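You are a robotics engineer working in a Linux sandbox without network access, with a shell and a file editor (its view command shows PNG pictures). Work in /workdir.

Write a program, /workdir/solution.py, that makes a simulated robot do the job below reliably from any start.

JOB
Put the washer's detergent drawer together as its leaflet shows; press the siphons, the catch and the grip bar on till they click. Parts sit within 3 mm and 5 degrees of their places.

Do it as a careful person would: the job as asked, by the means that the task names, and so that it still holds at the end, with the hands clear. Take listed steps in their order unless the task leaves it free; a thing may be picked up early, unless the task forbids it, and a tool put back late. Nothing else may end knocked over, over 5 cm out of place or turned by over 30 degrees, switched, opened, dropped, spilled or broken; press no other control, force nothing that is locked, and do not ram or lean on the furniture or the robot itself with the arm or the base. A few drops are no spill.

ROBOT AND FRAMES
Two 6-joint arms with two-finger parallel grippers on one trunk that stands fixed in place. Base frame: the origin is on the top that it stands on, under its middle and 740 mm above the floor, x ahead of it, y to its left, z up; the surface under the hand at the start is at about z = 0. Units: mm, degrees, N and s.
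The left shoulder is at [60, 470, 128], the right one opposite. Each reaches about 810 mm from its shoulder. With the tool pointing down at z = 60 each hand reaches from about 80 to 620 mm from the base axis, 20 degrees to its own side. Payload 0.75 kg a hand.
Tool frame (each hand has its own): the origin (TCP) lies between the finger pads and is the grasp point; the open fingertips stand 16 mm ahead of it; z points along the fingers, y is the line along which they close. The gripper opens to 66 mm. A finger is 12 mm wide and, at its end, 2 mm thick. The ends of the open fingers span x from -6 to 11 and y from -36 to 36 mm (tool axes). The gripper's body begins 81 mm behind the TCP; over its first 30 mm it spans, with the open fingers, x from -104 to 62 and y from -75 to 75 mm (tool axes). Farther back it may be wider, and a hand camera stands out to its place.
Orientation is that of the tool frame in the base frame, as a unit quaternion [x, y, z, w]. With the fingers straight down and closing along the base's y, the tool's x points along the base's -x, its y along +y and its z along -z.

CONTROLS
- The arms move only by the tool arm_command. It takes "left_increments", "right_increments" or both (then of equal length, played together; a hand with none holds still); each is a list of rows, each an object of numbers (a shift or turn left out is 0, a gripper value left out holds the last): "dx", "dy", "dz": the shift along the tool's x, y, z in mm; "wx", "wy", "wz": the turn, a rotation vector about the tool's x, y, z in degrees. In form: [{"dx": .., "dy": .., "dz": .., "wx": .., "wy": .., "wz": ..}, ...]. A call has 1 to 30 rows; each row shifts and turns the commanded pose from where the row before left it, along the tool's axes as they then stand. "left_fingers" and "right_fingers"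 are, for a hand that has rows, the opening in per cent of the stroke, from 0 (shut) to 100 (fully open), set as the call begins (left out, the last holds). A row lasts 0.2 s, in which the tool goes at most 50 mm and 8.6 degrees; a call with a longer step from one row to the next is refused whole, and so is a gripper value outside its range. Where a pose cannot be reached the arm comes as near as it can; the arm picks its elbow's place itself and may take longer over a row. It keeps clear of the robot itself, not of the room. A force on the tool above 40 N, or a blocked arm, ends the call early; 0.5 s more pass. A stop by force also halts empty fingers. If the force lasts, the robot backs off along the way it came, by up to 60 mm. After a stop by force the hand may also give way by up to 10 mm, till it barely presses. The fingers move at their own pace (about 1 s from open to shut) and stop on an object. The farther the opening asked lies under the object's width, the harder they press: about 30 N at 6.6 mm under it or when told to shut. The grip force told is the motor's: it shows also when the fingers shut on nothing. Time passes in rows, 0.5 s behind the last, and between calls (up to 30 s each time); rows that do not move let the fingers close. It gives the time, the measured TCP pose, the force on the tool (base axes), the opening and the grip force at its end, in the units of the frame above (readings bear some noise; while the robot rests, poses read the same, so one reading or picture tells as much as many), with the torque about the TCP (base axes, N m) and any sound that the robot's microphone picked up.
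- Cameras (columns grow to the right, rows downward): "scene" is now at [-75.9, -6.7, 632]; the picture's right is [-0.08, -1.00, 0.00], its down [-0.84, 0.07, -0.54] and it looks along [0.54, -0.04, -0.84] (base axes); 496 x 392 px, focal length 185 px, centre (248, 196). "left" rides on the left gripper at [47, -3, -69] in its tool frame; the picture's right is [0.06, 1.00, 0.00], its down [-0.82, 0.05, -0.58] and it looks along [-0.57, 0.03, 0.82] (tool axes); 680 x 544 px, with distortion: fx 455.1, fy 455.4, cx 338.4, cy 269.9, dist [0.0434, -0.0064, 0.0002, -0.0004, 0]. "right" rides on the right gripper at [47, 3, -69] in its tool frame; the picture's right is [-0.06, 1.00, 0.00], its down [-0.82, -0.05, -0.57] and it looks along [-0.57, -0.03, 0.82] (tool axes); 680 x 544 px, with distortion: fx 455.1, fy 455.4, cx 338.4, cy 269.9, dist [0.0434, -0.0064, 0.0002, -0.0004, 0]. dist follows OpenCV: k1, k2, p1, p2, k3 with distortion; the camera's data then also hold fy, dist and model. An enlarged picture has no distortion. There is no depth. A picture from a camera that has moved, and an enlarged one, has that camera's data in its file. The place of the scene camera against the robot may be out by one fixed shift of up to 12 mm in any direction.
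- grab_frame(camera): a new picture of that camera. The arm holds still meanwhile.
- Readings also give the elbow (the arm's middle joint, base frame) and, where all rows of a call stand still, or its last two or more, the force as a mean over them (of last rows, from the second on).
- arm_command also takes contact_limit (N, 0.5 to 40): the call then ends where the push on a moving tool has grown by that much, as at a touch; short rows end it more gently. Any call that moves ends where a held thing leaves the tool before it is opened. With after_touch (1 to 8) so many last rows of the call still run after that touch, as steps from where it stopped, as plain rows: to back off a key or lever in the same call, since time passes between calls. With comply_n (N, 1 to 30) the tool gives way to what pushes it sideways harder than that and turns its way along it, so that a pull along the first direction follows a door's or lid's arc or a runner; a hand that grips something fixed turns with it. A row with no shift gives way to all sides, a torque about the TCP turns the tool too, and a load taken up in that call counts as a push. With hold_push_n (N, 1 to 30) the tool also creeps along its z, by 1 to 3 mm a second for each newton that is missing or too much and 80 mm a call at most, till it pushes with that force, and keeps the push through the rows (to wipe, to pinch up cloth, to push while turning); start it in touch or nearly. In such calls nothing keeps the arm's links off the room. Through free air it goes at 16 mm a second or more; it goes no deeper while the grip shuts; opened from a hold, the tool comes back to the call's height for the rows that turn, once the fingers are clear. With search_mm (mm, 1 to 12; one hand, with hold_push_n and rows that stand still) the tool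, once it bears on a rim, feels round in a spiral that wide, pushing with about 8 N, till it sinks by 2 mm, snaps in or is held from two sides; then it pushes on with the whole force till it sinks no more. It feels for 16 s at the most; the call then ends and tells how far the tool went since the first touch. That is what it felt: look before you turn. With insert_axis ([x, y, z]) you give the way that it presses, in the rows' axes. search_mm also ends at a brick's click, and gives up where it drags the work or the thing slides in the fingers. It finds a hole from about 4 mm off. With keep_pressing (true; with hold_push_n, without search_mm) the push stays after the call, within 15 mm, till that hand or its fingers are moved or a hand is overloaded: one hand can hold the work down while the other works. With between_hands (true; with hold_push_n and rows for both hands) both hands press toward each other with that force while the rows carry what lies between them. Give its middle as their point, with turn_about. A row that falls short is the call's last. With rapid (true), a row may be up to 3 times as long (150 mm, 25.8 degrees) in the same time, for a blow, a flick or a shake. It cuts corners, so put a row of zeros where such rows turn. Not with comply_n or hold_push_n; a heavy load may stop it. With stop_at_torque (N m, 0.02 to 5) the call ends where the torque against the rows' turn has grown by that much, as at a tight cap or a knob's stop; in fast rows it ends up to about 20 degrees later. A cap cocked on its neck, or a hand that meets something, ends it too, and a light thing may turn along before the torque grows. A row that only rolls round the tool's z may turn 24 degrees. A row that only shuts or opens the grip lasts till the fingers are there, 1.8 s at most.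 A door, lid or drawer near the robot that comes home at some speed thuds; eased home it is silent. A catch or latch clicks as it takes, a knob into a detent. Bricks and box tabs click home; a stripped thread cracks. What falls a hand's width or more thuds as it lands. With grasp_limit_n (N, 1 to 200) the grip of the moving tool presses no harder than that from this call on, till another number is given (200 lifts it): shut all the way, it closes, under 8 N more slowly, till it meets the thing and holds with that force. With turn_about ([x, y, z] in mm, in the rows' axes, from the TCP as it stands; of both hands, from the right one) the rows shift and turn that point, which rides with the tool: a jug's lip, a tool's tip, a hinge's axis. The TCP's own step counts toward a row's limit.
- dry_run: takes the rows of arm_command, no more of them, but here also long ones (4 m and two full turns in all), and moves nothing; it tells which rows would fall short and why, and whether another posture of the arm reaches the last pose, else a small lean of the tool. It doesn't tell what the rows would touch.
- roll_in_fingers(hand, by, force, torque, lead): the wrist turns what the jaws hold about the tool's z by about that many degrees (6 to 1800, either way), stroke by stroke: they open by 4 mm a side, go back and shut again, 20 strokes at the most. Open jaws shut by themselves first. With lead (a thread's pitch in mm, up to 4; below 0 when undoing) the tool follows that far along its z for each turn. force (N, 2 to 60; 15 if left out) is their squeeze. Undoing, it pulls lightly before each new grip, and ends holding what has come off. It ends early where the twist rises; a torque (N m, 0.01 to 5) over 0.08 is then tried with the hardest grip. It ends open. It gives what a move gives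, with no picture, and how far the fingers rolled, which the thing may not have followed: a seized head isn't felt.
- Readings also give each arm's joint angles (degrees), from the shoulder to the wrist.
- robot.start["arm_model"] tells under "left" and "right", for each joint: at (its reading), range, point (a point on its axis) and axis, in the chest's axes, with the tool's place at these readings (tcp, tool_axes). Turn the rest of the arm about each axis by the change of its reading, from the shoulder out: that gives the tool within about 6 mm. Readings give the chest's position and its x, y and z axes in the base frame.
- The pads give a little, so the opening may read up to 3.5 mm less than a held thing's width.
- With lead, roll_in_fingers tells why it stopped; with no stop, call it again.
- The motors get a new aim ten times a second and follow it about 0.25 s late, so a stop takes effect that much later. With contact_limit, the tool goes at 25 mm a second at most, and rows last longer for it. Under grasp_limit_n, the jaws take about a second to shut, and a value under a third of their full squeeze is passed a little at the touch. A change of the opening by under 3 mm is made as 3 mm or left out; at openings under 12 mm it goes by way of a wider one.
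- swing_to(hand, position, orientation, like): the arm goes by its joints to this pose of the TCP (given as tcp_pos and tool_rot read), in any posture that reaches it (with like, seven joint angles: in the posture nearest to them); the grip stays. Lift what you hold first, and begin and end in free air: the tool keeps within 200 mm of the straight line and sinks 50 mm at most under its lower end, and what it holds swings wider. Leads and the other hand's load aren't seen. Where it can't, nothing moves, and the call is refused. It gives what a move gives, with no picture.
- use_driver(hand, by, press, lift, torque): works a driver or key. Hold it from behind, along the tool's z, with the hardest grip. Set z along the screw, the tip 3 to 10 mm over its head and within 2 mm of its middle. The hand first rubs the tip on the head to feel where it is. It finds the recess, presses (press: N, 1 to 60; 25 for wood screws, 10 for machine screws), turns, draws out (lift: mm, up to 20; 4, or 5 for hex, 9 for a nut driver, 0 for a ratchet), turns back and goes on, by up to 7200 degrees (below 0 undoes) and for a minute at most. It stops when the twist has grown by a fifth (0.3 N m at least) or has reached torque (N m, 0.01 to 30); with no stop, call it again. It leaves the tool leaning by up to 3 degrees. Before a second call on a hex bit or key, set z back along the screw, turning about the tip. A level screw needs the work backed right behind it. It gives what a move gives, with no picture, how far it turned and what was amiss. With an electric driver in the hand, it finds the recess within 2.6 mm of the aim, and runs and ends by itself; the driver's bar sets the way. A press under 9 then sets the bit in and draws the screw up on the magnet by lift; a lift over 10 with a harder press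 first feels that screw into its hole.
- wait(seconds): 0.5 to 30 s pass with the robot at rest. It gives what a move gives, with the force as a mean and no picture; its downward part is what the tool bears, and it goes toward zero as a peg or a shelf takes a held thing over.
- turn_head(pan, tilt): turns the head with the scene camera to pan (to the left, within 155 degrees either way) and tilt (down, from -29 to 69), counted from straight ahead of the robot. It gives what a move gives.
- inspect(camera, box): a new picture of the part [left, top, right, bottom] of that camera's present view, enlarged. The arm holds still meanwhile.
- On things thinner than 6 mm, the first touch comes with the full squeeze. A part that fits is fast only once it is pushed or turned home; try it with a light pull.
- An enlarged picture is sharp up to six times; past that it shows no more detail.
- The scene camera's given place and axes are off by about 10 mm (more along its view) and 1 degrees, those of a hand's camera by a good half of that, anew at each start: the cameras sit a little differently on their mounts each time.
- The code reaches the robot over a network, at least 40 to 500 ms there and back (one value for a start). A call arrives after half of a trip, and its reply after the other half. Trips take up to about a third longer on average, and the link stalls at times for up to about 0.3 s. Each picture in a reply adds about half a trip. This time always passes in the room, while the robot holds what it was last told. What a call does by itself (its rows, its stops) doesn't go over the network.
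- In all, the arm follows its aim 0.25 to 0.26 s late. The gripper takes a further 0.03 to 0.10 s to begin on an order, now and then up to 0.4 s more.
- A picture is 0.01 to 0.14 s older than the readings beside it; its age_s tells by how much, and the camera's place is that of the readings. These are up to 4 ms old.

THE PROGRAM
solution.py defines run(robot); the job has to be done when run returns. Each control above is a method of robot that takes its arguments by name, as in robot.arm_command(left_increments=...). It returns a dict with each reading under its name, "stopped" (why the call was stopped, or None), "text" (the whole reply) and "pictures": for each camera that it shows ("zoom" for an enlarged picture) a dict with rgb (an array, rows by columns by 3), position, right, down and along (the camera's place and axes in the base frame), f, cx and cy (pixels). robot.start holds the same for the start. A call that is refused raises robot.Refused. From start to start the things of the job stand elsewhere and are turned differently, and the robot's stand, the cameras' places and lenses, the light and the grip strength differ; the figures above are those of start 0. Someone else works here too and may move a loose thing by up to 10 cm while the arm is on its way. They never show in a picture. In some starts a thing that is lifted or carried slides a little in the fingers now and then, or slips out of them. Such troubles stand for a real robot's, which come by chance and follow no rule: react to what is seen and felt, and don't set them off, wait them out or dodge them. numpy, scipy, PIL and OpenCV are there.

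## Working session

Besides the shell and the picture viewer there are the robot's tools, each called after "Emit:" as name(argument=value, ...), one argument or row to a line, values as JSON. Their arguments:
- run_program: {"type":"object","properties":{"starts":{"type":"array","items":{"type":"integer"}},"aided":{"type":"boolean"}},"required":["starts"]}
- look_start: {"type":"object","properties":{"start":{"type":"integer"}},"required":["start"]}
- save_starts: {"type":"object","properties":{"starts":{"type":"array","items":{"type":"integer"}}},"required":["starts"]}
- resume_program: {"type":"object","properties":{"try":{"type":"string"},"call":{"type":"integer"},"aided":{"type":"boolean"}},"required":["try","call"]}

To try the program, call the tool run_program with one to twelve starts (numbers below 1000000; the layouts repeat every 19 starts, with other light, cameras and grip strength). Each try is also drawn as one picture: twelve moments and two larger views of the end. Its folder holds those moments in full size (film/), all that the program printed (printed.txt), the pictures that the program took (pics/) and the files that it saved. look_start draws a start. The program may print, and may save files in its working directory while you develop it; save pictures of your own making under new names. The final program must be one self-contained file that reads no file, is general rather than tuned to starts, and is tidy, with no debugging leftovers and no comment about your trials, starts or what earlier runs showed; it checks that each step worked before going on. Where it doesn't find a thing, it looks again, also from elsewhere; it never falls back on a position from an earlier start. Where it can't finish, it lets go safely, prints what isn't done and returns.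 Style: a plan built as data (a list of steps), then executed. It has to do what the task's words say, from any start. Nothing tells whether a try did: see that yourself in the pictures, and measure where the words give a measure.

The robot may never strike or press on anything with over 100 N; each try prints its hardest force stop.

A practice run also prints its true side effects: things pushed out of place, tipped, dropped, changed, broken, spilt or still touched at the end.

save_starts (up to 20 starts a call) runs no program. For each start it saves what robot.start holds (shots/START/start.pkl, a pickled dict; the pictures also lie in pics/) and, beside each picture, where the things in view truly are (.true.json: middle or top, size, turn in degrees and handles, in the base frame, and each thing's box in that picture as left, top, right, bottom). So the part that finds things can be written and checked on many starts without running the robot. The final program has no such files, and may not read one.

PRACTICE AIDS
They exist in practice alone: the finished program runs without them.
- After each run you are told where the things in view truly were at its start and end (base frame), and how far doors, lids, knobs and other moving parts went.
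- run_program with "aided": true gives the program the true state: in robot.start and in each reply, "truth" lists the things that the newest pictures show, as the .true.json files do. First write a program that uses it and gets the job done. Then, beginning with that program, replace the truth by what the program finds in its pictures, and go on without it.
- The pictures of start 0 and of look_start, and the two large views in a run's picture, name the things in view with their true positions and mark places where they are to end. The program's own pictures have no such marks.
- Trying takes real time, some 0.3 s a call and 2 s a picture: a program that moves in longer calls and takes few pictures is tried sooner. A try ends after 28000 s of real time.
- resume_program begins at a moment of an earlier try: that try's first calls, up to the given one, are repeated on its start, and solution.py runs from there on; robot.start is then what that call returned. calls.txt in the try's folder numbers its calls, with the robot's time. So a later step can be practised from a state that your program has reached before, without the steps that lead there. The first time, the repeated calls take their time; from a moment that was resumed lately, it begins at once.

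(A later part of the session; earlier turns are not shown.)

```bash
cd /workdir; ls -la . dev runs | head -100; wc -l dev/*.py; cat dev/a_geom.py dev/b_models.py
```

```text
.:
total 40
drwxr-xr-x  7 agent agent 4096 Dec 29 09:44 .
drwxr-xr-x 22 root  root  4096 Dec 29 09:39 ..
drwxr-xr-x  2 agent agent 4096 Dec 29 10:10 dev
drwxr-xr-x  2 agent agent 4096 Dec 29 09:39 pics
drwxr-xr-x 21 agent agent 4096 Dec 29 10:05 runs
drwxr-xr-x 21 agent agent 4096 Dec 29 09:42 shots
-rw-r--r--  1 agent agent 4199 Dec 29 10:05 solution.py
drwxr-xr-x  3 agent agent 4096 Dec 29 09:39 start0
-rw-r--r--  1 agent agent  387 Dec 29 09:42 tt.py

dev:
total 72
drwxr-xr-x 2 agent agent  4096 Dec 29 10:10 .
drwxr-xr-x 7 agent agent  4096 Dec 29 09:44 ..
-rw-r--r-- 1 agent agent 11447 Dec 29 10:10 a_geom.py
-rw-r--r-- 1 agent agent  1293 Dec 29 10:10 b_models.py
-rw-r--r-- 1 agent agent  1963 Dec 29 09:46 base0.py
-rw-r--r-- 1 agent agent  2812 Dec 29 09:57 bundle.py
-rw-r--r-- 1 agent agent 15781 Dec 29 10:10 c_vision.py
-rw-r--r-- 1 agent agent  4039 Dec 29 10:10 d_arm.py
-rw-r--r-- 1 agent agent  3310 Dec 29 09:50 k0.py
-rw-r--r-- 1 agent agent   597 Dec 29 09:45 mont.py
-rw-r--r-- 1 agent agent  1780 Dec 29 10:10 off.py
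-rw-r--r-- 1 agent agent  4387 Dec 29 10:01 v0.py

runs:
total 84
drwxr-xr-x 21 agent agent 4096 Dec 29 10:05 .
drwxr-xr-x  7 agent agent 4096 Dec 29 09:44 ..
drwxr-xr-x  4 agent agent 4096 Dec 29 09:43 002_start0
drwxr-xr-x  4 agent agent 4096 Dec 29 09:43 003_start0
drwxr-xr-x  4 agent agent 4096 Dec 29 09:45 004_start0
drwxr-xr-x  4 agent agent 4096 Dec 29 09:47 005_start0
drwxr-xr-x  4 agent agent 4096 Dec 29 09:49 006_start0
drwxr-xr-x  4 agent agent 4096 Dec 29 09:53 007_start0
drwxr-xr-x  4 agent agent 4096 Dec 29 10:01 008_start1
drwxr-xr-x  4 agent agent 4096 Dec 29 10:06 009_start0
drwxr-xr-x  4 agent agent 4096 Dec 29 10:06 009_start1
drwxr-xr-x  4 agent agent 4096 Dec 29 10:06 009_start10
drwxr-xr-x  4 agent agent 4096 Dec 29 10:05 009_start12
drwxr-xr-x  4 agent agent 4096 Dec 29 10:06 009_start15
drwxr-xr-x  4 agent agent 4096 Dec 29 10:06 009_start18
drwxr-xr-x  4 agent agent 4096 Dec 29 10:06 009_start2
drwxr-xr-x  4 agent agent 4096 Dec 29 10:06 009_start3
drwxr-xr-x  4 agent agent 4096 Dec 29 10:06 009_start4
drwxr-xr-x  4 agent agent 4096 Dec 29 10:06 009_start5
drwxr-xr-x  4 agent agent 4096 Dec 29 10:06 009_start7
drwxr-xr-x  4 agent agent 4096 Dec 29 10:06 009_start9
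  265 dev/a_geom.py
   22 dev/b_models.py
   46 dev/base0.py
   52 dev/bundle.py
  299 dev/c_vision.py
   86 dev/d_arm.py
   62 dev/k0.py
   12 dev/mont.py
   30 dev/off.py
   80 dev/v0.py
  954 total
"""Puts the washer's detergent drawer together, in the order of its leaflet.

Every part has a small model made of boxes and cylinders. The hand cameras fit these models to the
edges in their pictures; one hand carries a part while the other watches it from the side, and the
part is steered into its place on the drawer body by what both cameras measure.
Units are mm, degrees and N. Poses are 4 x 4 matrices.
"""
import itertools
from dataclasses import dataclass, field

import cv2
import numpy as np
from scipy.spatial import ConvexHull
from scipy.spatial.transform import Rotation

# ---------------------------------------------------------------- poses

UP = np.array([0.0, 0.0, 1.0])


def rot(vector):
    return cv2.Rodrigues(np.radians(np.asarray(vector, float)))[0]


def rot_x(angle):
    return rot([angle, 0, 0])


def rot_y(angle):
    return rot([0, angle, 0])


def rot_z(angle):
    return rot([0, 0, angle])


def rotvec(pose):
    return np.degrees(Rotation.from_matrix(pose[:3, :3]).as_rotvec())


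def frame(point=(0, 0, 0), axes=None):
    pose = np.eye(4)
    pose[:3, 3] = point
    if axes is not None:
        pose[:3, :3] = axes
    return pose


def inv(pose):
    return frame(-pose[:3, :3].T @ pose[:3, 3], pose[:3, :3].T)


def apply(pose, points):
    return np.asarray(points, float) @ pose[:3, :3].T + pose[:3, 3]


def unit(vector):
    vector = np.asarray(vector, float)
    return vector / (np.linalg.norm(vector, axis=-1, keepdims=True) + 1e-12)


def norm(vector):
    return float(np.linalg.norm(vector))


def shifted(pose, shift):
    return frame(shift) @ pose


def nudged(pose, twist, pivot=None):
    """The pose shifted by twist[:3] and turned by twist[3:] about a pivot (its origin if none)."""
    pivot = pose[:3, 3] if pivot is None else pivot
    turn = rot(twist[3:])
    return frame(turn @ (pose[:3, 3] - pivot) + pivot + twist[:3], turn @ pose[:3, :3])


def twist_between(start, end, pivot=None):
    """The twist with which `nudged` takes start to end."""
    pivot = start[:3, 3] if pivot is None else pivot
    motion = end @ inv(start)
    return np.r_[apply(motion, pivot) - pivot, rotvec(motion)]


def blend(start, end, share):
    return nudged(start, share * twist_between(start, end))


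def angle_between(first, second):
    return float(np.degrees(np.arccos(np.clip(unit(first) @ unit(second), -1, 1))))


# ---------------------------------------------------------------- shapes

def box(x, y, z, bevel=0.0):
    """A box between the given (low, high) pairs; a single number is a width about zero."""
    spans = [(-s / 2, s / 2) if np.isscalar(s) else (min(s), max(s)) for s in (x, y, z)]
    return [s[0] for s in spans] + [s[1] for s in spans] + [bevel]


def rod(radius, z, x=0.0, y=0.0, chamfer=0.0):
    """An upright cylinder, with a chamfer round its top."""
    return [x, y, radius, z[0], z[1], chamfer]


def ring(radius, z, x=0.0, y=0.0, spacing=0.8):
    """Points and tangents of a level circle."""
    angles = np.linspace(0, 2 * np.pi, 4 * int(2 + np.pi * radius / spacing / 2), endpoint=False)
    out = np.stack([np.cos(angles), np.sin(angles), 0 * angles], 1)
    return out * radius + [x, y, z], np.cross(UP, out)


def outline(x, y, z):
    """Points and tangents of a level rectangle."""
    corners = np.array([[x[0], y[0], z], [x[1], y[0], z], [x[1], y[1], z], [x[0], y[1], z]], float)
    points, tangents = [], []
    for start, end in zip(corners, np.roll(corners, -1, 0)):
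        shares = spread(0, 1, 1 / norm(end - start))
        points.append(start + shares[:, None] * (end - start))
        tangents.append(np.tile(unit(end - start), (len(shares), 1)))
    return np.concatenate(points), np.concatenate(tangents)


def spread(low, high, spacing):
    count = max(1, int(round((high - low) / spacing)))
    return low + (np.arange(count) + 0.5) * (high - low) / count


class Shape:
    """A union of boxes and upright cylinders, with the edges that a camera can see on it."""

    def __init__(self, boxes=(), rods=(), marks=(), spacing=1.0):
        self.boxes = np.array(boxes, float).reshape(-1, 7)
        self.rods = np.array(rods, float).reshape(-1, 6)
        self.marks = marks
        self.spacing = spacing
        corners = [np.array(list(itertools.product(*zip(b[:3], b[3:6])))) for b in self.boxes]
        corners += [np.concatenate([ring(r, z, x, y, r / 2)[0] for z in (low, high)])
                    for x, y, r, low, high, _ in self.rods]
        self.splits = np.cumsum([len(hull) for hull in corners])[:-1]
        self.corners = np.concatenate(corners)
        self.low, self.high = self.corners.min(0), self.corners.max(0)
        self.middle = (self.low + self.high) / 2
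        self.radius = norm(self.high - self.middle)
        self.bounds = self if len(corners) == 1 else Shape([[*self.low, *self.high, 0]])
        self.creases = None

    def distance(self, points):
        """Signed distance of points from the surface."""
        best = np.full(len(points), np.inf)
        if len(self.boxes):
            over = np.maximum(self.boxes[:, :3] - points[:, None], points[:, None] - self.boxes[:, 3:6])
            outside = np.sqrt((np.maximum(over, 0) ** 2).sum(2))
            best = (outside + np.minimum(over.max(2), 0)).min(1)
        for x, y, radius, low, high, _ in self.rods:
            side = np.hypot(points[:, 0] - x, points[:, 1] - y) - radius
            end = np.maximum(low - points[:, 2], points[:, 2] - high)
            gap = np.hypot(np.maximum(side, 0), np.maximum(end, 0)) + np.minimum(np.maximum(side, end), 0)
            best = np.minimum(best, gap)
        return best

    def hides(self, points, eye, margin=-0.05):
        """Which points are hidden from the eye by this shape, grown by a margin."""
        rays = (points - eye).astype(np.float32)
        rays[np.abs(rays) < 1e-6] = 1e-6
        hidden = np.zeros(len(points), bool)
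        if len(self.boxes):
            enter, leave = np.float32(0), np.float32(1)
            for axis in range(3):
                step = 1 / rays[:, axis]
                low = np.outer((self.boxes[:, axis] - margin - eye[axis]).astype(np.float32), step)
                high = np.outer((self.boxes[:, axis + 3] + margin - eye[axis]).astype(np.float32), step)
                enter = np.maximum(enter, np.minimum(low, high))
                leave = np.minimum(leave, np.maximum(low, high))
            hidden |= (enter < leave).any(0)
        rays = rays.astype(float)
        for x, y, radius, low, high, chamfer in self.rods:
            offset = eye[:2] - [x, y]
            square, along = (rays[:, :2] ** 2).sum(1), rays[:, :2] @ offset
            root = np.sqrt(np.maximum(along ** 2 - square * (offset @ offset - (radius + margin) ** 2), 0))
            ends = np.outer([low - margin - eye[2], high - chamfer + margin - eye[2]], 1 / rays[:, 2])
            enter = np.maximum(np.maximum((-along - root) / square, ends.min(0)), 0)
            hidden |= enter < np.minimum(np.minimum((-along + root) / square, ends.max(0)), 1)
        return hidden

    def raw_creases(self):
        """Rows of point, tangent, the two face normals and the bevel, along all edges of the solids."""
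        rows = []

        def add(points, tangents, first, second, bevel):
            parts = [np.broadcast_to(part, points.shape) for part in (points, tangents, first, second)]
            rows.append(np.concatenate(parts + [np.full((len(points), 1), bevel)], 1))

        axes = np.eye(3)
        for b in self.boxes:
            for axis, one, two in itertools.product(range(3), (0, 1), (0, 1)):
                i, j = (axis + 1) % 3, (axis + 2) % 3
                steps = spread(b[axis] + b[6], b[axis + 3] - b[6], self.spacing)
                points = np.outer(steps, axes[axis]) + axes[i] * b[i + 3 * one] + axes[j] * b[j + 3 * two]
                add(points, axes[axis], axes[i] * (2 * one - 1), axes[j] * (2 * two - 1), b[6])
        for x, y, radius, low, high, chamfer in self.rods:
            for size, height, side in ((radius, low, -1), (radius - chamfer, high, 1)):
                points, tangents = ring(size, height, x, y)
                out = np.cross(tangents, UP)
                add(points, tangents, unit(out + UP) if chamfer and side > 0 else out, side * UP, 0)
        return np.concatenate(rows)

    def free_creases(self, rows):
        """Which of these lie on an outer edge of the whole shape."""
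        points, first, second = rows[:, :3], rows[:, 6:9], rows[:, 9:12]
        probes = (first + second, first - second, second - first)
        free = np.all([self.distance(points + 0.1 * probe) > 0 for probe in probes], 0)
        return free | (np.abs((first * second).sum(1)) > 0.5)

    def edges(self, eye):
        """Points, tangents and outward normals (zero off the outline) of the edges that face the eye."""
        if self.creases is None:
            rows = self.raw_creases()
            self.creases = rows[self.free_creases(rows)]
        points, tangents, first, second = np.split(self.creases[:, :12], 4, 1)
        sight = unit(eye - points)
        facing = np.stack([(first * sight).sum(1), (second * sight).sum(1)])
        rim = facing.min(0) < 0.03
        out = unit(np.cross(tangents, sight))
        out *= np.sign((out * (first + second)).sum(1))[:, None]
        rounding = np.where(rim[:, None], out, unit(first + second)) - first - second
        keep = facing.max(0) > 0
        found = [(points[keep], (rounding * self.creases[:, 12:])[keep], tangents[keep], (out * rim[:, None])[keep])]
        for x, y, radius, low, high, chamfer in self.rods:
            offset = eye[:2] - [x, y]
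            if norm(offset) > 1.5 * radius:
                heights = np.outer(spread(low, high - chamfer, 0.8), UP)
                for side in (-1, 1):
                    angle = np.arctan2(offset[1], offset[0]) + side * np.arccos(radius / norm(offset))
                    out = np.array([np.cos(angle), np.sin(angle), 0]) + 0 * heights
                    found.append((heights + [x, y, 0] + radius * out, 0 * out, UP + 0 * out, out))
        found += [(points, 0 * points, tangents, 0 * points) for points, tangents in self.marks]
        return [np.concatenate(part) for part in zip(*found)]

    def skin(self, spacing):
        """Points spread over the surface."""
        points = []
        for b in self.boxes:
            steps = [np.linspace(b[i], b[i + 3], 2 + int((b[i + 3] - b[i]) / spacing)) for i in range(3)]
            grid = np.stack(np.meshgrid(*steps), -1).reshape(-1, 3)
            points.append(grid[((grid == b[:3]) | (grid == b[3:6])).any(1)])
        for x, y, radius, low, high, _ in self.rods:
            heights = np.linspace(low, high, 2 + int((high - low) / spacing))
            points += [ring(radius, z, x, y, spacing)[0] for z in heights]
        return np.concatenate(points)


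class Screen:
    """A convex piece of the robot, in a camera's frame, that hides what lies behind it."""

    def __init__(self, corners, margin):
        planes = np.unique(ConvexHull(corners).equations.round(5), axis=0)
        self.normals, self.limits = planes[:, :3], margin - planes[:, 3]

    def hides(self, points):
        rates = points @ self.normals.T
        shares = self.limits / np.where(np.abs(rates) < 1e-9, 1e-9, rates)
        enter = np.where(rates < 0, shares, 0).max(1, initial=0)
        return enter < np.where(rates >= 0, shares, 1).min(1, initial=1)


# ---------------------------------------------------------------- the parts

def body_shape():
    """The drawer body: x across it, y along it toward the front panel, z up from its underside."""
    boxes = [box(131, 260, (0, 3), 0.5)]
    for side in (-1, 1):
        boxes += [box((62.4 * side, 65.5 * side), 260, (3, 52.1), 0.6),
                  box(124.8, (126.9 * side, 130 * side), (3, 52.1), 0.6),
                  box((38 * side, 42 * side), (130, 133.6), (0, 49), 0.9),
                  box((38 * side, 47.9 * side), (133.6, 136.7), (0, 49), 0.9)]
        boxes += [box((5 + 1.9 * way, 5 + 5 * way), (120.3 * side, 126.9 * side), (3, 47.2), 0.9) for way in (-1, 1)]
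        boxes += [box((-62.4, -56.3), (y + 1.9 * side, y + 5 * side), (3, 47.2), 0.9) for y in (45.5, -43.6)]
    boxes += [box((14, 55.6), (y - 1.5, y + 1.5), (3, 15), 0.9) for y in (109.5, 24.5, 20.6, -44.5)]
    boxes += [box((27.7, 41.9), (-97, -73), (3, 35.6), 0.9), box((31.7, 37.9), (-93, -77), (35.6, 47.6), 0.9)]
    return Shape(boxes, marks=[outline((-37.6, -22.1), (y - 1.6, y + 1.6), 3.1) for y in (-84.8, -3.2, 3.2)])


def board_shape():
    """The board with its mat, from the table's top under the drawer's middle."""
    return Shape([box((-178, 158), (-400, 420), (0, 9), 1.0)], spacing=2.0)
```

```bash
cd /workdir; cat dev/c_vision.py dev/d_arm.py
```

```text
# ---------------------------------------------------------------- pictures and model fitting

# Hue (degrees), its half range and the least saturation of each colour, after white balance.
HUES = {"blue": (212, 22, 0.30), "green": (120, 15, 0.30), "orange": (23, 9, 0.62),
        "brown": (14, 13, 0.30), "yellow": (48, 9, 0.66)}
DIRECTIONS = 8


def ramp(value, low, high):
    return np.clip((value - low) / (high - low), 0, 1)


@dataclass(eq=False)
class Thing:
    """Something on the table; its pose is in the world frame, and None while it is not found."""
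    name: str
    shape: Shape
    colour: str = None
    pose: np.ndarray = None

    @property
    def middle(self):
        return apply(self.pose, self.shape.middle)


class View:
    """One undistorted picture, with the pose of its camera in the world frame."""

    def __init__(self, picture, pose, screens, balance):
        self.rgb = np.ascontiguousarray(picture["rgb"])
        self.f = float(picture["f"])
        self.centre = np.array([picture["cx"], picture["cy"]]) - 0.5
        self.size = np.array(self.rgb.shape[1::-1])
        self.pose = pose
        self.screens = screens
        self.smooth = cv2.GaussianBlur(self.rgb.astype(np.float32), (0, 0), 1.0) * np.float32(balance)
        self.cache = {}

    @property
    def middle(self):
        return self.pose[:3, 3]

    def project(self, points):
        local = apply(inv(self.pose), points)
        depth = np.maximum(local[..., 2], 1.0)
        return self.centre + self.f * local[..., :2] / depth[..., None], depth

    def inside(self, pixels, border=4):
        return ((pixels > border) & (pixels < self.size - 1 - border)).all(-1)

    def ground(self, pixel, height):
        """Where the ray through a pixel meets a level plane."""
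        ray = self.pose[:3, :3] @ np.r_[(np.asarray(pixel) - self.centre) / self.f, 1]
        return self.middle + ray * (height - self.middle[2]) / min(ray[2], -1e-3)

    def tint(self, colour):
        """How much each pixel looks like that colour, from 0 to 1."""
        if colour not in self.cache:
            hue, saturation, value = cv2.split(cv2.cvtColor(self.smooth, cv2.COLOR_RGB2HSV))
            if colour in HUES:
                middle, spread_, least = HUES[colour]
                away = np.abs((hue - middle + 180) % 360 - 180)
                like = ramp(away, spread_ + 3, spread_ - 3) * ramp(saturation, least - 0.06, least + 0.06)
                like *= ramp(value, 6, 14)
            else:
                like = ramp(saturation, 0.27, 0.17) * ramp(value, 30, 50)
            self.cache[colour] = like.astype(np.float32)
        return self.cache[colour]

    def ridges(self, shrink):
        """Edge strength for each direction, in a picture shrunk by a whole factor."""
        if shrink not in self.cache:
            small = cv2.resize(self.smooth, None, fx=1 / shrink, fy=1 / shrink, interpolation=cv2.INTER_AREA)
            across, down = (cv2.Sobel(small, cv2.CV_32F, *order, scale=1 / 8) for order in ((1, 0), (0, 1)))
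            xx, yy, xy = (across * across).mean(2), (down * down).mean(2), (across * down).mean(2)
            power = xx + yy
            strength = power / (power + 16) * np.sqrt(power / cv2.dilate(power + 1e-3, np.ones((3, 3))))
            twice = np.arctan2(2 * xy, xx - yy)
            maps = []
            for angle in np.arange(DIRECTIONS) * 2 * np.pi / DIRECTIONS:
                layer = (strength * np.maximum(np.cos(twice - angle), 0) ** 2).astype(np.float32)
                maps.append(cv2.GaussianBlur(layer, (0, 0), 0.7) - 0.5 * cv2.blur(layer, (11, 11)))
            self.cache[shrink] = np.array(maps)
        return self.cache[shrink]

    def hidden(self, points, things):
        """Which world points lie behind the robot or one of these things."""
        hidden = np.zeros(len(points), bool)
        local = apply(inv(self.pose), points)
        for screen in self.screens:
            hidden |= screen.hides(local)
        for thing in things:
            back = inv(thing.pose)
            eye, open_ = apply(back, self.middle), np.flatnonzero(~hidden)
            own = apply(back, points[open_])
            near = thing.shape.bounds.hides(own, eye, 1.0)
            hidden[open_[near]] = thing.shape.hides(own[near], eye, 0.6)
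        return hidden

    def samples(self, thing, others, step=6.0, most=900):
        """Rows of point, tangent and outward normal, in the thing's frame, along its visible edges."""
        eye = apply(inv(thing.pose), self.middle)
        points, rounding, tangents, outward = thing.shape.edges(eye)
        pixels, depth = self.project(apply(thing.pose, points))
        keep = np.flatnonzero(self.inside(pixels) & (depth > 20))
        if len(keep):
            stride = max(step * np.median(depth[keep]) / self.f / thing.shape.spacing, len(keep) / most, 1)
            keep = keep[np.arange(0, len(keep), stride).astype(int)]
            keep = keep[~thing.shape.hides(points[keep], eye)]
            keep = keep[~self.hidden(apply(thing.pose, points[keep]), [o for o in others if o is not thing])]
        return np.stack([points + rounding, tangents, outward], 1)[keep]

    def normals(self, pose, samples):
        """Pixels of edge samples, the normals there (outward on an outline) and how well they show."""
        points = apply(pose, samples[:, 0])
        pixels, depth = self.project(points)
        along, out = (self.project(points + 0.1 * samples[:, i] @ pose[:3, :3].T)[0] - pixels for i in (1, 2))
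        normals = unit(along)[:, ::-1] * [1, -1]
        normals[(normals * out).sum(1) < 0] *= -1
        return pixels, normals, ramp(np.linalg.norm(along, axis=1) * depth / (0.1 * self.f), 0.2, 0.4)

    def match(self, thing, samples, reach):
        """For each sample: its normal, how far off the likeliest edge lies along it, and its strength."""
        pixels, normals, shown = self.normals(thing.pose, samples)
        steps = np.arange(-int(reach) - 3, int(reach) + 4)
        line = (pixels[:, None] + steps[:, None] * normals[:, None]).astype(np.float32)
        sideways = (2.5 * normals[:, None, ::-1] * [1, -1]).astype(np.float32)
        profile = sum(cv2.remap(self.smooth, line + side * sideways, None, cv2.INTER_LINEAR,
                                borderMode=cv2.BORDER_REPLICATE) for side in (-1, 0, 1)) / 3
        slope = np.sqrt(((profile[:, 3:-1] - profile[:, 1:-3]) ** 2).mean(2)) / 2
        before, middle, after = slope[:, :-2], slope[:, 1:-1], slope[:, 2:]
        strength = middle ** 2 / (middle ** 2 + 2.5 ** 2) * ((middle >= before) & (middle > after))
        rim = np.abs(samples[:, 2]).sum(1) > 0
        if thing.colour:
            tint = cv2.remap(self.tint(thing.colour), line, None, cv2.INTER_LINEAR)
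            inner, outer = np.maximum(tint[:, :-6], tint[:, 1:-5]), tint[:, 6:]
            own = np.where(rim[:, None], inner, np.minimum(inner, outer))
            strength = strength * (0.1 + 0.9 * own)
        offsets = steps[3:-3]
        best = (strength * np.exp(-0.5 * (offsets / (0.6 * reach)) ** 2)).argmax(1)
        index = np.arange(len(best)), best
        curve = np.minimum(before[index] - 2 * middle[index] + after[index], -1e-6)
        offset = offsets[best] + np.clip(0.5 * (before[index] - after[index]) / curve, -0.5, 0.5)
        return normals, offset, strength[index] * shown, np.where(rim, 1.0, 0.5) * shown

    def gradient(self, points, normals):
        """How many pixels along its normal each point moves for a millimetre along the world's axes."""
        local = apply(inv(self.pose), points)
        rows = np.c_[normals, -(normals * local[:, :2]).sum(1) / local[:, 2]] * self.f / local[:, 2:]
        return rows @ self.pose[:3, :3].T, float(np.median(self.f / local[:, 2]))

    def silhouette(self, shape, pose, scale=1.0, corner=(0, 0), size=None):
        size = self.size if size is None else size
        mask = np.zeros((int(size[1]), int(size[0])), np.uint8)
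        pixels = ((self.project(apply(pose, shape.corners))[0] - corner + 0.5) * scale - 0.5).clip(-4000, 4000)
        for hull in np.split((pixels * 8).round().astype(np.int32), shape.splits):
            cv2.fillConvexPoly(mask, cv2.convexHull(hull), 1, shift=3)
        return mask

    def robot_mask(self):
        if "robot" not in self.cache:
            grid = np.stack(np.meshgrid(*(np.arange(2, side, 4) for side in self.size)), -1)
            rays = np.c_[(grid.reshape(-1, 2) - self.centre) / self.f, np.ones(grid.size // 2)]
            mask = np.any([screen.hides(rays * 900) for screen in self.screens], 0).reshape(grid.shape[:2])
            mask = cv2.dilate(mask.astype(np.uint8), np.ones((3, 3)))
            self.cache["robot"] = cv2.resize(mask, tuple(self.size.tolist()), interpolation=cv2.INTER_NEAREST)
        return self.cache["robot"]


def doubt(shift, turn):
    """The covariance of a pose that is known to so many mm and degrees."""
    return np.diag(np.r_[np.broadcast_to(shift, 3), np.broadcast_to(turn, 3)].astype(float) ** 2)


@dataclass
class Fit:
    """The share of each (view, thing)'s edges that the picture bears out, and what doubt is left."""
    support: dict
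    counts: dict
    covariance: dict

    def score(self, *members):
        pairs = [pair for pair in self.support if all(member in pair for member in members)]
        return sum(self.support[p] * self.counts[p] for p in pairs) / (sum(self.counts[p] for p in pairs) + 8)


def fit(pairs, priors, others, reaches=(8, 6, 4, 3, 2.5)):
    """Moves the views and things in `priors` (each with its expected pose and covariance) till the
    edges of the (view, thing) pairs lie on those in the pictures. `others` may hide them."""
    slots = {item: slice(6 * i, 6 * i + 6) for i, item in enumerate(priors)}
    weights = {item: np.linalg.inv(covariance) for item, (_, covariance) in priors.items()}
    samples, result = {}, Fit({}, {}, {})
    for round_, reach in enumerate(reaches):
        blocks = []
        for view, thing in pairs:
            if round_ % 3 == 0:
                samples[view, thing] = view.samples(thing, others, 6 if round_ else 8)
            found = samples[view, thing]
            if len(found) < 4:
                continue
            normals, offset, strength, worth = view.match(thing, found, reach)
            points = apply(thing.pose, found[:, 0])
            gradient, scale = view.gradient(points, normals)
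            rows = np.zeros((len(found), 6 * len(priors)))
            for item, sign in ((thing, 1), (view, -1)):
                if item in slots:
                    rows[:, slots[item]] = sign * np.c_[gradient, np.radians(np.cross(points - item.middle, gradient))]
            noise = float(np.hypot(0.5, 0.12 * scale))
            blocks.append((rows, offset, strength * worth * min(1, 60 / len(found) + 0.1) / noise ** 2, noise))
            hits = np.minimum(1.3 * strength, 1) * np.exp(-0.5 * (offset / (1.6 * noise + 0.4)) ** 2)
            result.support[view, thing] = float(hits @ worth / (worth.sum() + 1e-6))
            result.counts[view, thing] = len(found)
        step = np.zeros(6 * len(priors))
        for tighten in (2.5, 3.5, 4.5):
            matrix, vector = np.zeros((len(step), len(step))), np.zeros(len(step))
            for item, slot in slots.items():
                matrix[slot, slot] = weights[item]
                vector[slot] = weights[item] @ twist_between(item.pose, priors[item][0], item.middle)
            for rows, offset, weight, noise in blocks:
                width = max(reach / tighten, 1.3 * noise)
                weight = weight * min(1, (2 * noise / width) ** 2) / (1 + ((offset - rows @ step) / width) ** 2) ** 1.5
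                matrix += rows.T @ (rows * weight[:, None])
                vector += rows.T @ (weight * offset)
            step = np.linalg.solve(matrix, vector)
        for item, slot in slots.items():
            item.pose = nudged(item.pose, step[slot], item.middle)
    covariance = np.linalg.inv(matrix)
    result.covariance = {item: covariance[slot, slot] for item, slot in slots.items()}
    return result


def sweep(view, things, others, motions, reach, keep=3):
    """Tries rigid motions of the things, each with all shifts across the picture up to `reach` pixels.
    Returns the best few as (motion, shift in pixels)."""
    shrink = 2 if reach < 50 else 3 if reach < 110 else 4
    half = int(reach / shrink) + 1
    maps = np.pad(view.ridges(shrink), ((0, 0), (half, half), (half, half)))
    windows = np.lib.stride_tricks.sliding_window_view(maps, (2 * half + 1,) * 2, (1, 2))
    found = [view.samples(thing, others, 8, 500) for thing in things]
    world = np.concatenate([np.stack([apply(t.pose, s[:, 0]), s[:, 1] @ t.pose[:3, :3].T, 0 * s[:, 2]], 1)
                            for t, s in zip(things, found)])
    world = world[::1 + len(world) // 350]
    if len(world) < 8:
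        return []
    offsets = np.arange(-half, half + 1)
    nearness = 1 - 0.12 * (offsets[:, None] ** 2 + offsets ** 2) / half ** 2
    peaks = []
    for motion in motions:
        pixels, normals, shown = view.normals(motion, world)
        use = view.inside(pixels) & (shown > 0.5)
        cells = ((pixels[use] + 0.5) / shrink).astype(int)
        bins = (np.arctan2(normals[use, 1], normals[use, 0]) / np.pi * DIRECTIONS).round().astype(int) % DIRECTIONS
        share = 1 / np.sqrt(np.bincount(bins, minlength=DIRECTIONS)[bins] + 5.0)
        score = np.tensordot((share / (share.sum() + 1)).astype(np.float32),
                             windows[bins, cells[:, 1], cells[:, 0]], 1) * nearness
        for _ in range(2):
            row, column = np.unravel_index(score.argmax(), score.shape)
            peaks.append((score[row, column], motion, shrink * np.array([column - half, row - half], float)))
            score[max(row - 2, 0):row + 3, max(column - 2, 0):column + 3] = -1
    peaks.sort(key=lambda peak: -peak[0])
    chosen, seen = [], []
    for _, motion, shift in peaks:
        pixels = view.project(apply(motion, world[::8, 0]))[0] + shift
        if all(np.abs(pixels - other).mean() > 1.2 * shrink for other in seen):
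            seen.append(pixels)
            chosen.append((motion, shift))
        if len(chosen) == keep:
            break
    return chosen


def pan(view, point, shift):
    """The turn about the camera that moves a point's image by so many pixels."""
    pixel = view.project(point)[0]
    start, end = (unit(view.pose[:3, :3] @ np.r_[(p - view.centre) / view.f, 1]) for p in (pixel, pixel + shift))
    return nudged(np.eye(4), np.r_[0, 0, 0, np.degrees(np.cross(start, end))], view.middle)


def place_camera(view, landmarks, others, shift, turn, offsets=((0, 0, 0),)):
    """Finds a camera's pose from the landmarks in its picture, given its doubt in mm and degrees."""
    expected = view.pose
    aim = view.ground(view.size / 2, 30)
    axis = unit(aim - view.middle)
    steps = int(turn / 0.6)
    motions = [nudged(frame(offset), np.r_[0, 0, 0, axis * roll], aim)
               for roll in np.linspace(-2 * turn, 2 * turn, 2 * steps + 1) * (steps > 0) for offset in offsets]
    reach = min(170, 2 * view.f * (np.radians(turn) + shift / norm(aim - view.middle)) + 6)
    starts = [inv(pan(view, aim, pixels) @ motion) @ expected
              for motion, pixels in sweep(view, landmarks, others, motions, reach, 2 + int(turn))]
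    best = (0.0, expected)
    for view.pose in starts or [expected]:
        result = fit([(view, thing) for thing in landmarks], {view: (expected, doubt(shift, turn))}, others,
                     (14, 10, 8, 6, 4, 3, 2.5) if turn > 1.5 else (8, 6, 4, 3))
        if result.score(view) > best[0]:
            best = (result.score(view), view.pose)
    view.pose = best[1]
    return best[0]


# ---------------------------------------------------------------- the robot's build

JOINT_LOW = np.array([-175.0, -104, 2, -175, -105, -175])
JOINT_HIGH = np.array([175.0, 70, 178, 175, 126, 175])
UPPER_ARM, FOREARM, HAND, CROOK = float(np.hypot(300, 60)), 300.0, 200.0, float(np.degrees(np.arctan2(60, 300)))
SIDES = {"left": -1, "right": 1}
TIP = np.array([3.0, 0.0, 16.0])


def finger_corners(gap, side):
    """The eight corners of a finger in the tool frame: its tip first, then its root."""
    inner = gap / 2 + 0.15
    tip = [(x, y, z) for x, z in ((-1.95, 16.25), (7.95, 15.75)) for y in (inner, inner + 1.4)]
    root = [(x, y, -44) for x in (-22.1, 21.7) for y in (inner + 5.5, inner + 24.9)]
    return np.array(tip + root) * [1, side, 1]


def block(x, y, z):
    return np.array(list(itertools.product(x, y, z)), float)


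def hand_pieces(gap):
    """The hand as convex pieces in the tool frame: the fingers, their roots, rail, motor, bracket, camera."""
    pieces = [finger_corners(gap, side) for side in (-1, 1)]
    pieces += [block((-25, 25), (side * (gap / 2 + 5.5), side * (gap / 2 + 27)), (-82, -44)) for side in (-1, 1)]
    pieces += [block((-30, 30), (-75, 75), (-112, -81)), block((-32, 32), (-30, 30), (-225, -112))]
    for outline_, half in ((((-103, -90), (-118, -122), (-79, -140), (-30, -135), (-30, -112), (-62, -105)), 24),
                           (((52, -70), (63, -87), (49, -97), (30, -92), (38, -79)), 12)):
        pieces.append(np.array([(x, y, z) for x, z in outline_ for y in (-half, half)], float))
    return pieces


def shoulder(hand):
    return np.array([60.0, -470.0 * SIDES[hand], 128.0])


def links(hand, joints):
    """The tool's pose, and a point on each joint's axis and its direction."""
    side = SIDES[hand]
    base = rot_z(side * joints[0])
    forearm = base @ rot_y(joints[1] + joints[2])
    rolled = forearm @ rot_z(side * joints[3])
    tool = rolled @ rot_y(joints[4]) @ rot_z(side * joints[5])
    elbow = shoulder(hand) + UPPER_ARM * (base @ rot_y(joints[1] + CROOK))[:, 2]
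    wrist = elbow + FOREARM * forearm[:, 2]
    points = np.array([shoulder(hand), shoulder(hand), elbow, wrist, wrist, wrist])
    axes = np.array([side * UP, base[:, 1], base[:, 1], side * forearm[:, 2], rolled[:, 1], side * tool[:, 2]])
    return frame(wrist + HAND * tool[:, 2], tool), points, axes


def forward(hand, joints):
    return links(hand, joints)[0]


def jacobian(hand, joints, point=None):
    """Shift of a point on the tool (mm) and turn (degrees) for a degree of each joint."""
    pose, points, axes = links(hand, joints)
    point = pose[:3, 3] if point is None else point
    return np.r_[np.radians(np.cross(axes, point - points)).T, axes.T]


def inverse(hand, pose):
    """Joint angles with the elbow up, as near as the arm reaches, and how much reach it has to spare."""
    side = SIDES[hand]
    wrist = pose[:3, 3] - HAND * pose[:3, 2] - shoulder(hand)
    spare = UPPER_ARM + FOREARM - norm(wrist)
    span = np.clip(norm(wrist), 20, UPPER_ARM + FOREARM - 0.01)
    heading = np.degrees(np.arctan2(wrist[1], wrist[0]))
    lean = np.degrees(np.arctan2(np.hypot(wrist[0], wrist[1]), wrist[2]))
    upper = lean - np.degrees(np.arccos((UPPER_ARM ** 2 + span ** 2 - FOREARM ** 2) / (2 * UPPER_ARM * span)))
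    lower = lean + np.degrees(np.arccos((FOREARM ** 2 + span ** 2 - UPPER_ARM ** 2) / (2 * FOREARM * span)))
    rest = (rot_z(heading) @ rot_y(lower)).T @ pose[:3, :3]
    turns = np.degrees([np.arctan2(rest[1, 2], rest[0, 2]), np.arccos(np.clip(rest[2, 2], -1, 1)),
                        np.arctan2(rest[2, 1], -rest[2, 0])])
    return np.r_[side * heading, upper - CROOK, lower - upper + CROOK, turns * [side, 1, side]], spare


def tool_pose(reply, hand):
    return frame(reply[hand + "_tcp_pos"], Rotation.from_quat(reply[hand + "_tool_rot"]).as_matrix())


def camera_pose(picture):
    left, _, right = np.linalg.svd(np.stack([picture["right"], picture["down"], picture["along"]], 1))
    return frame(picture["position"], left @ right)
```

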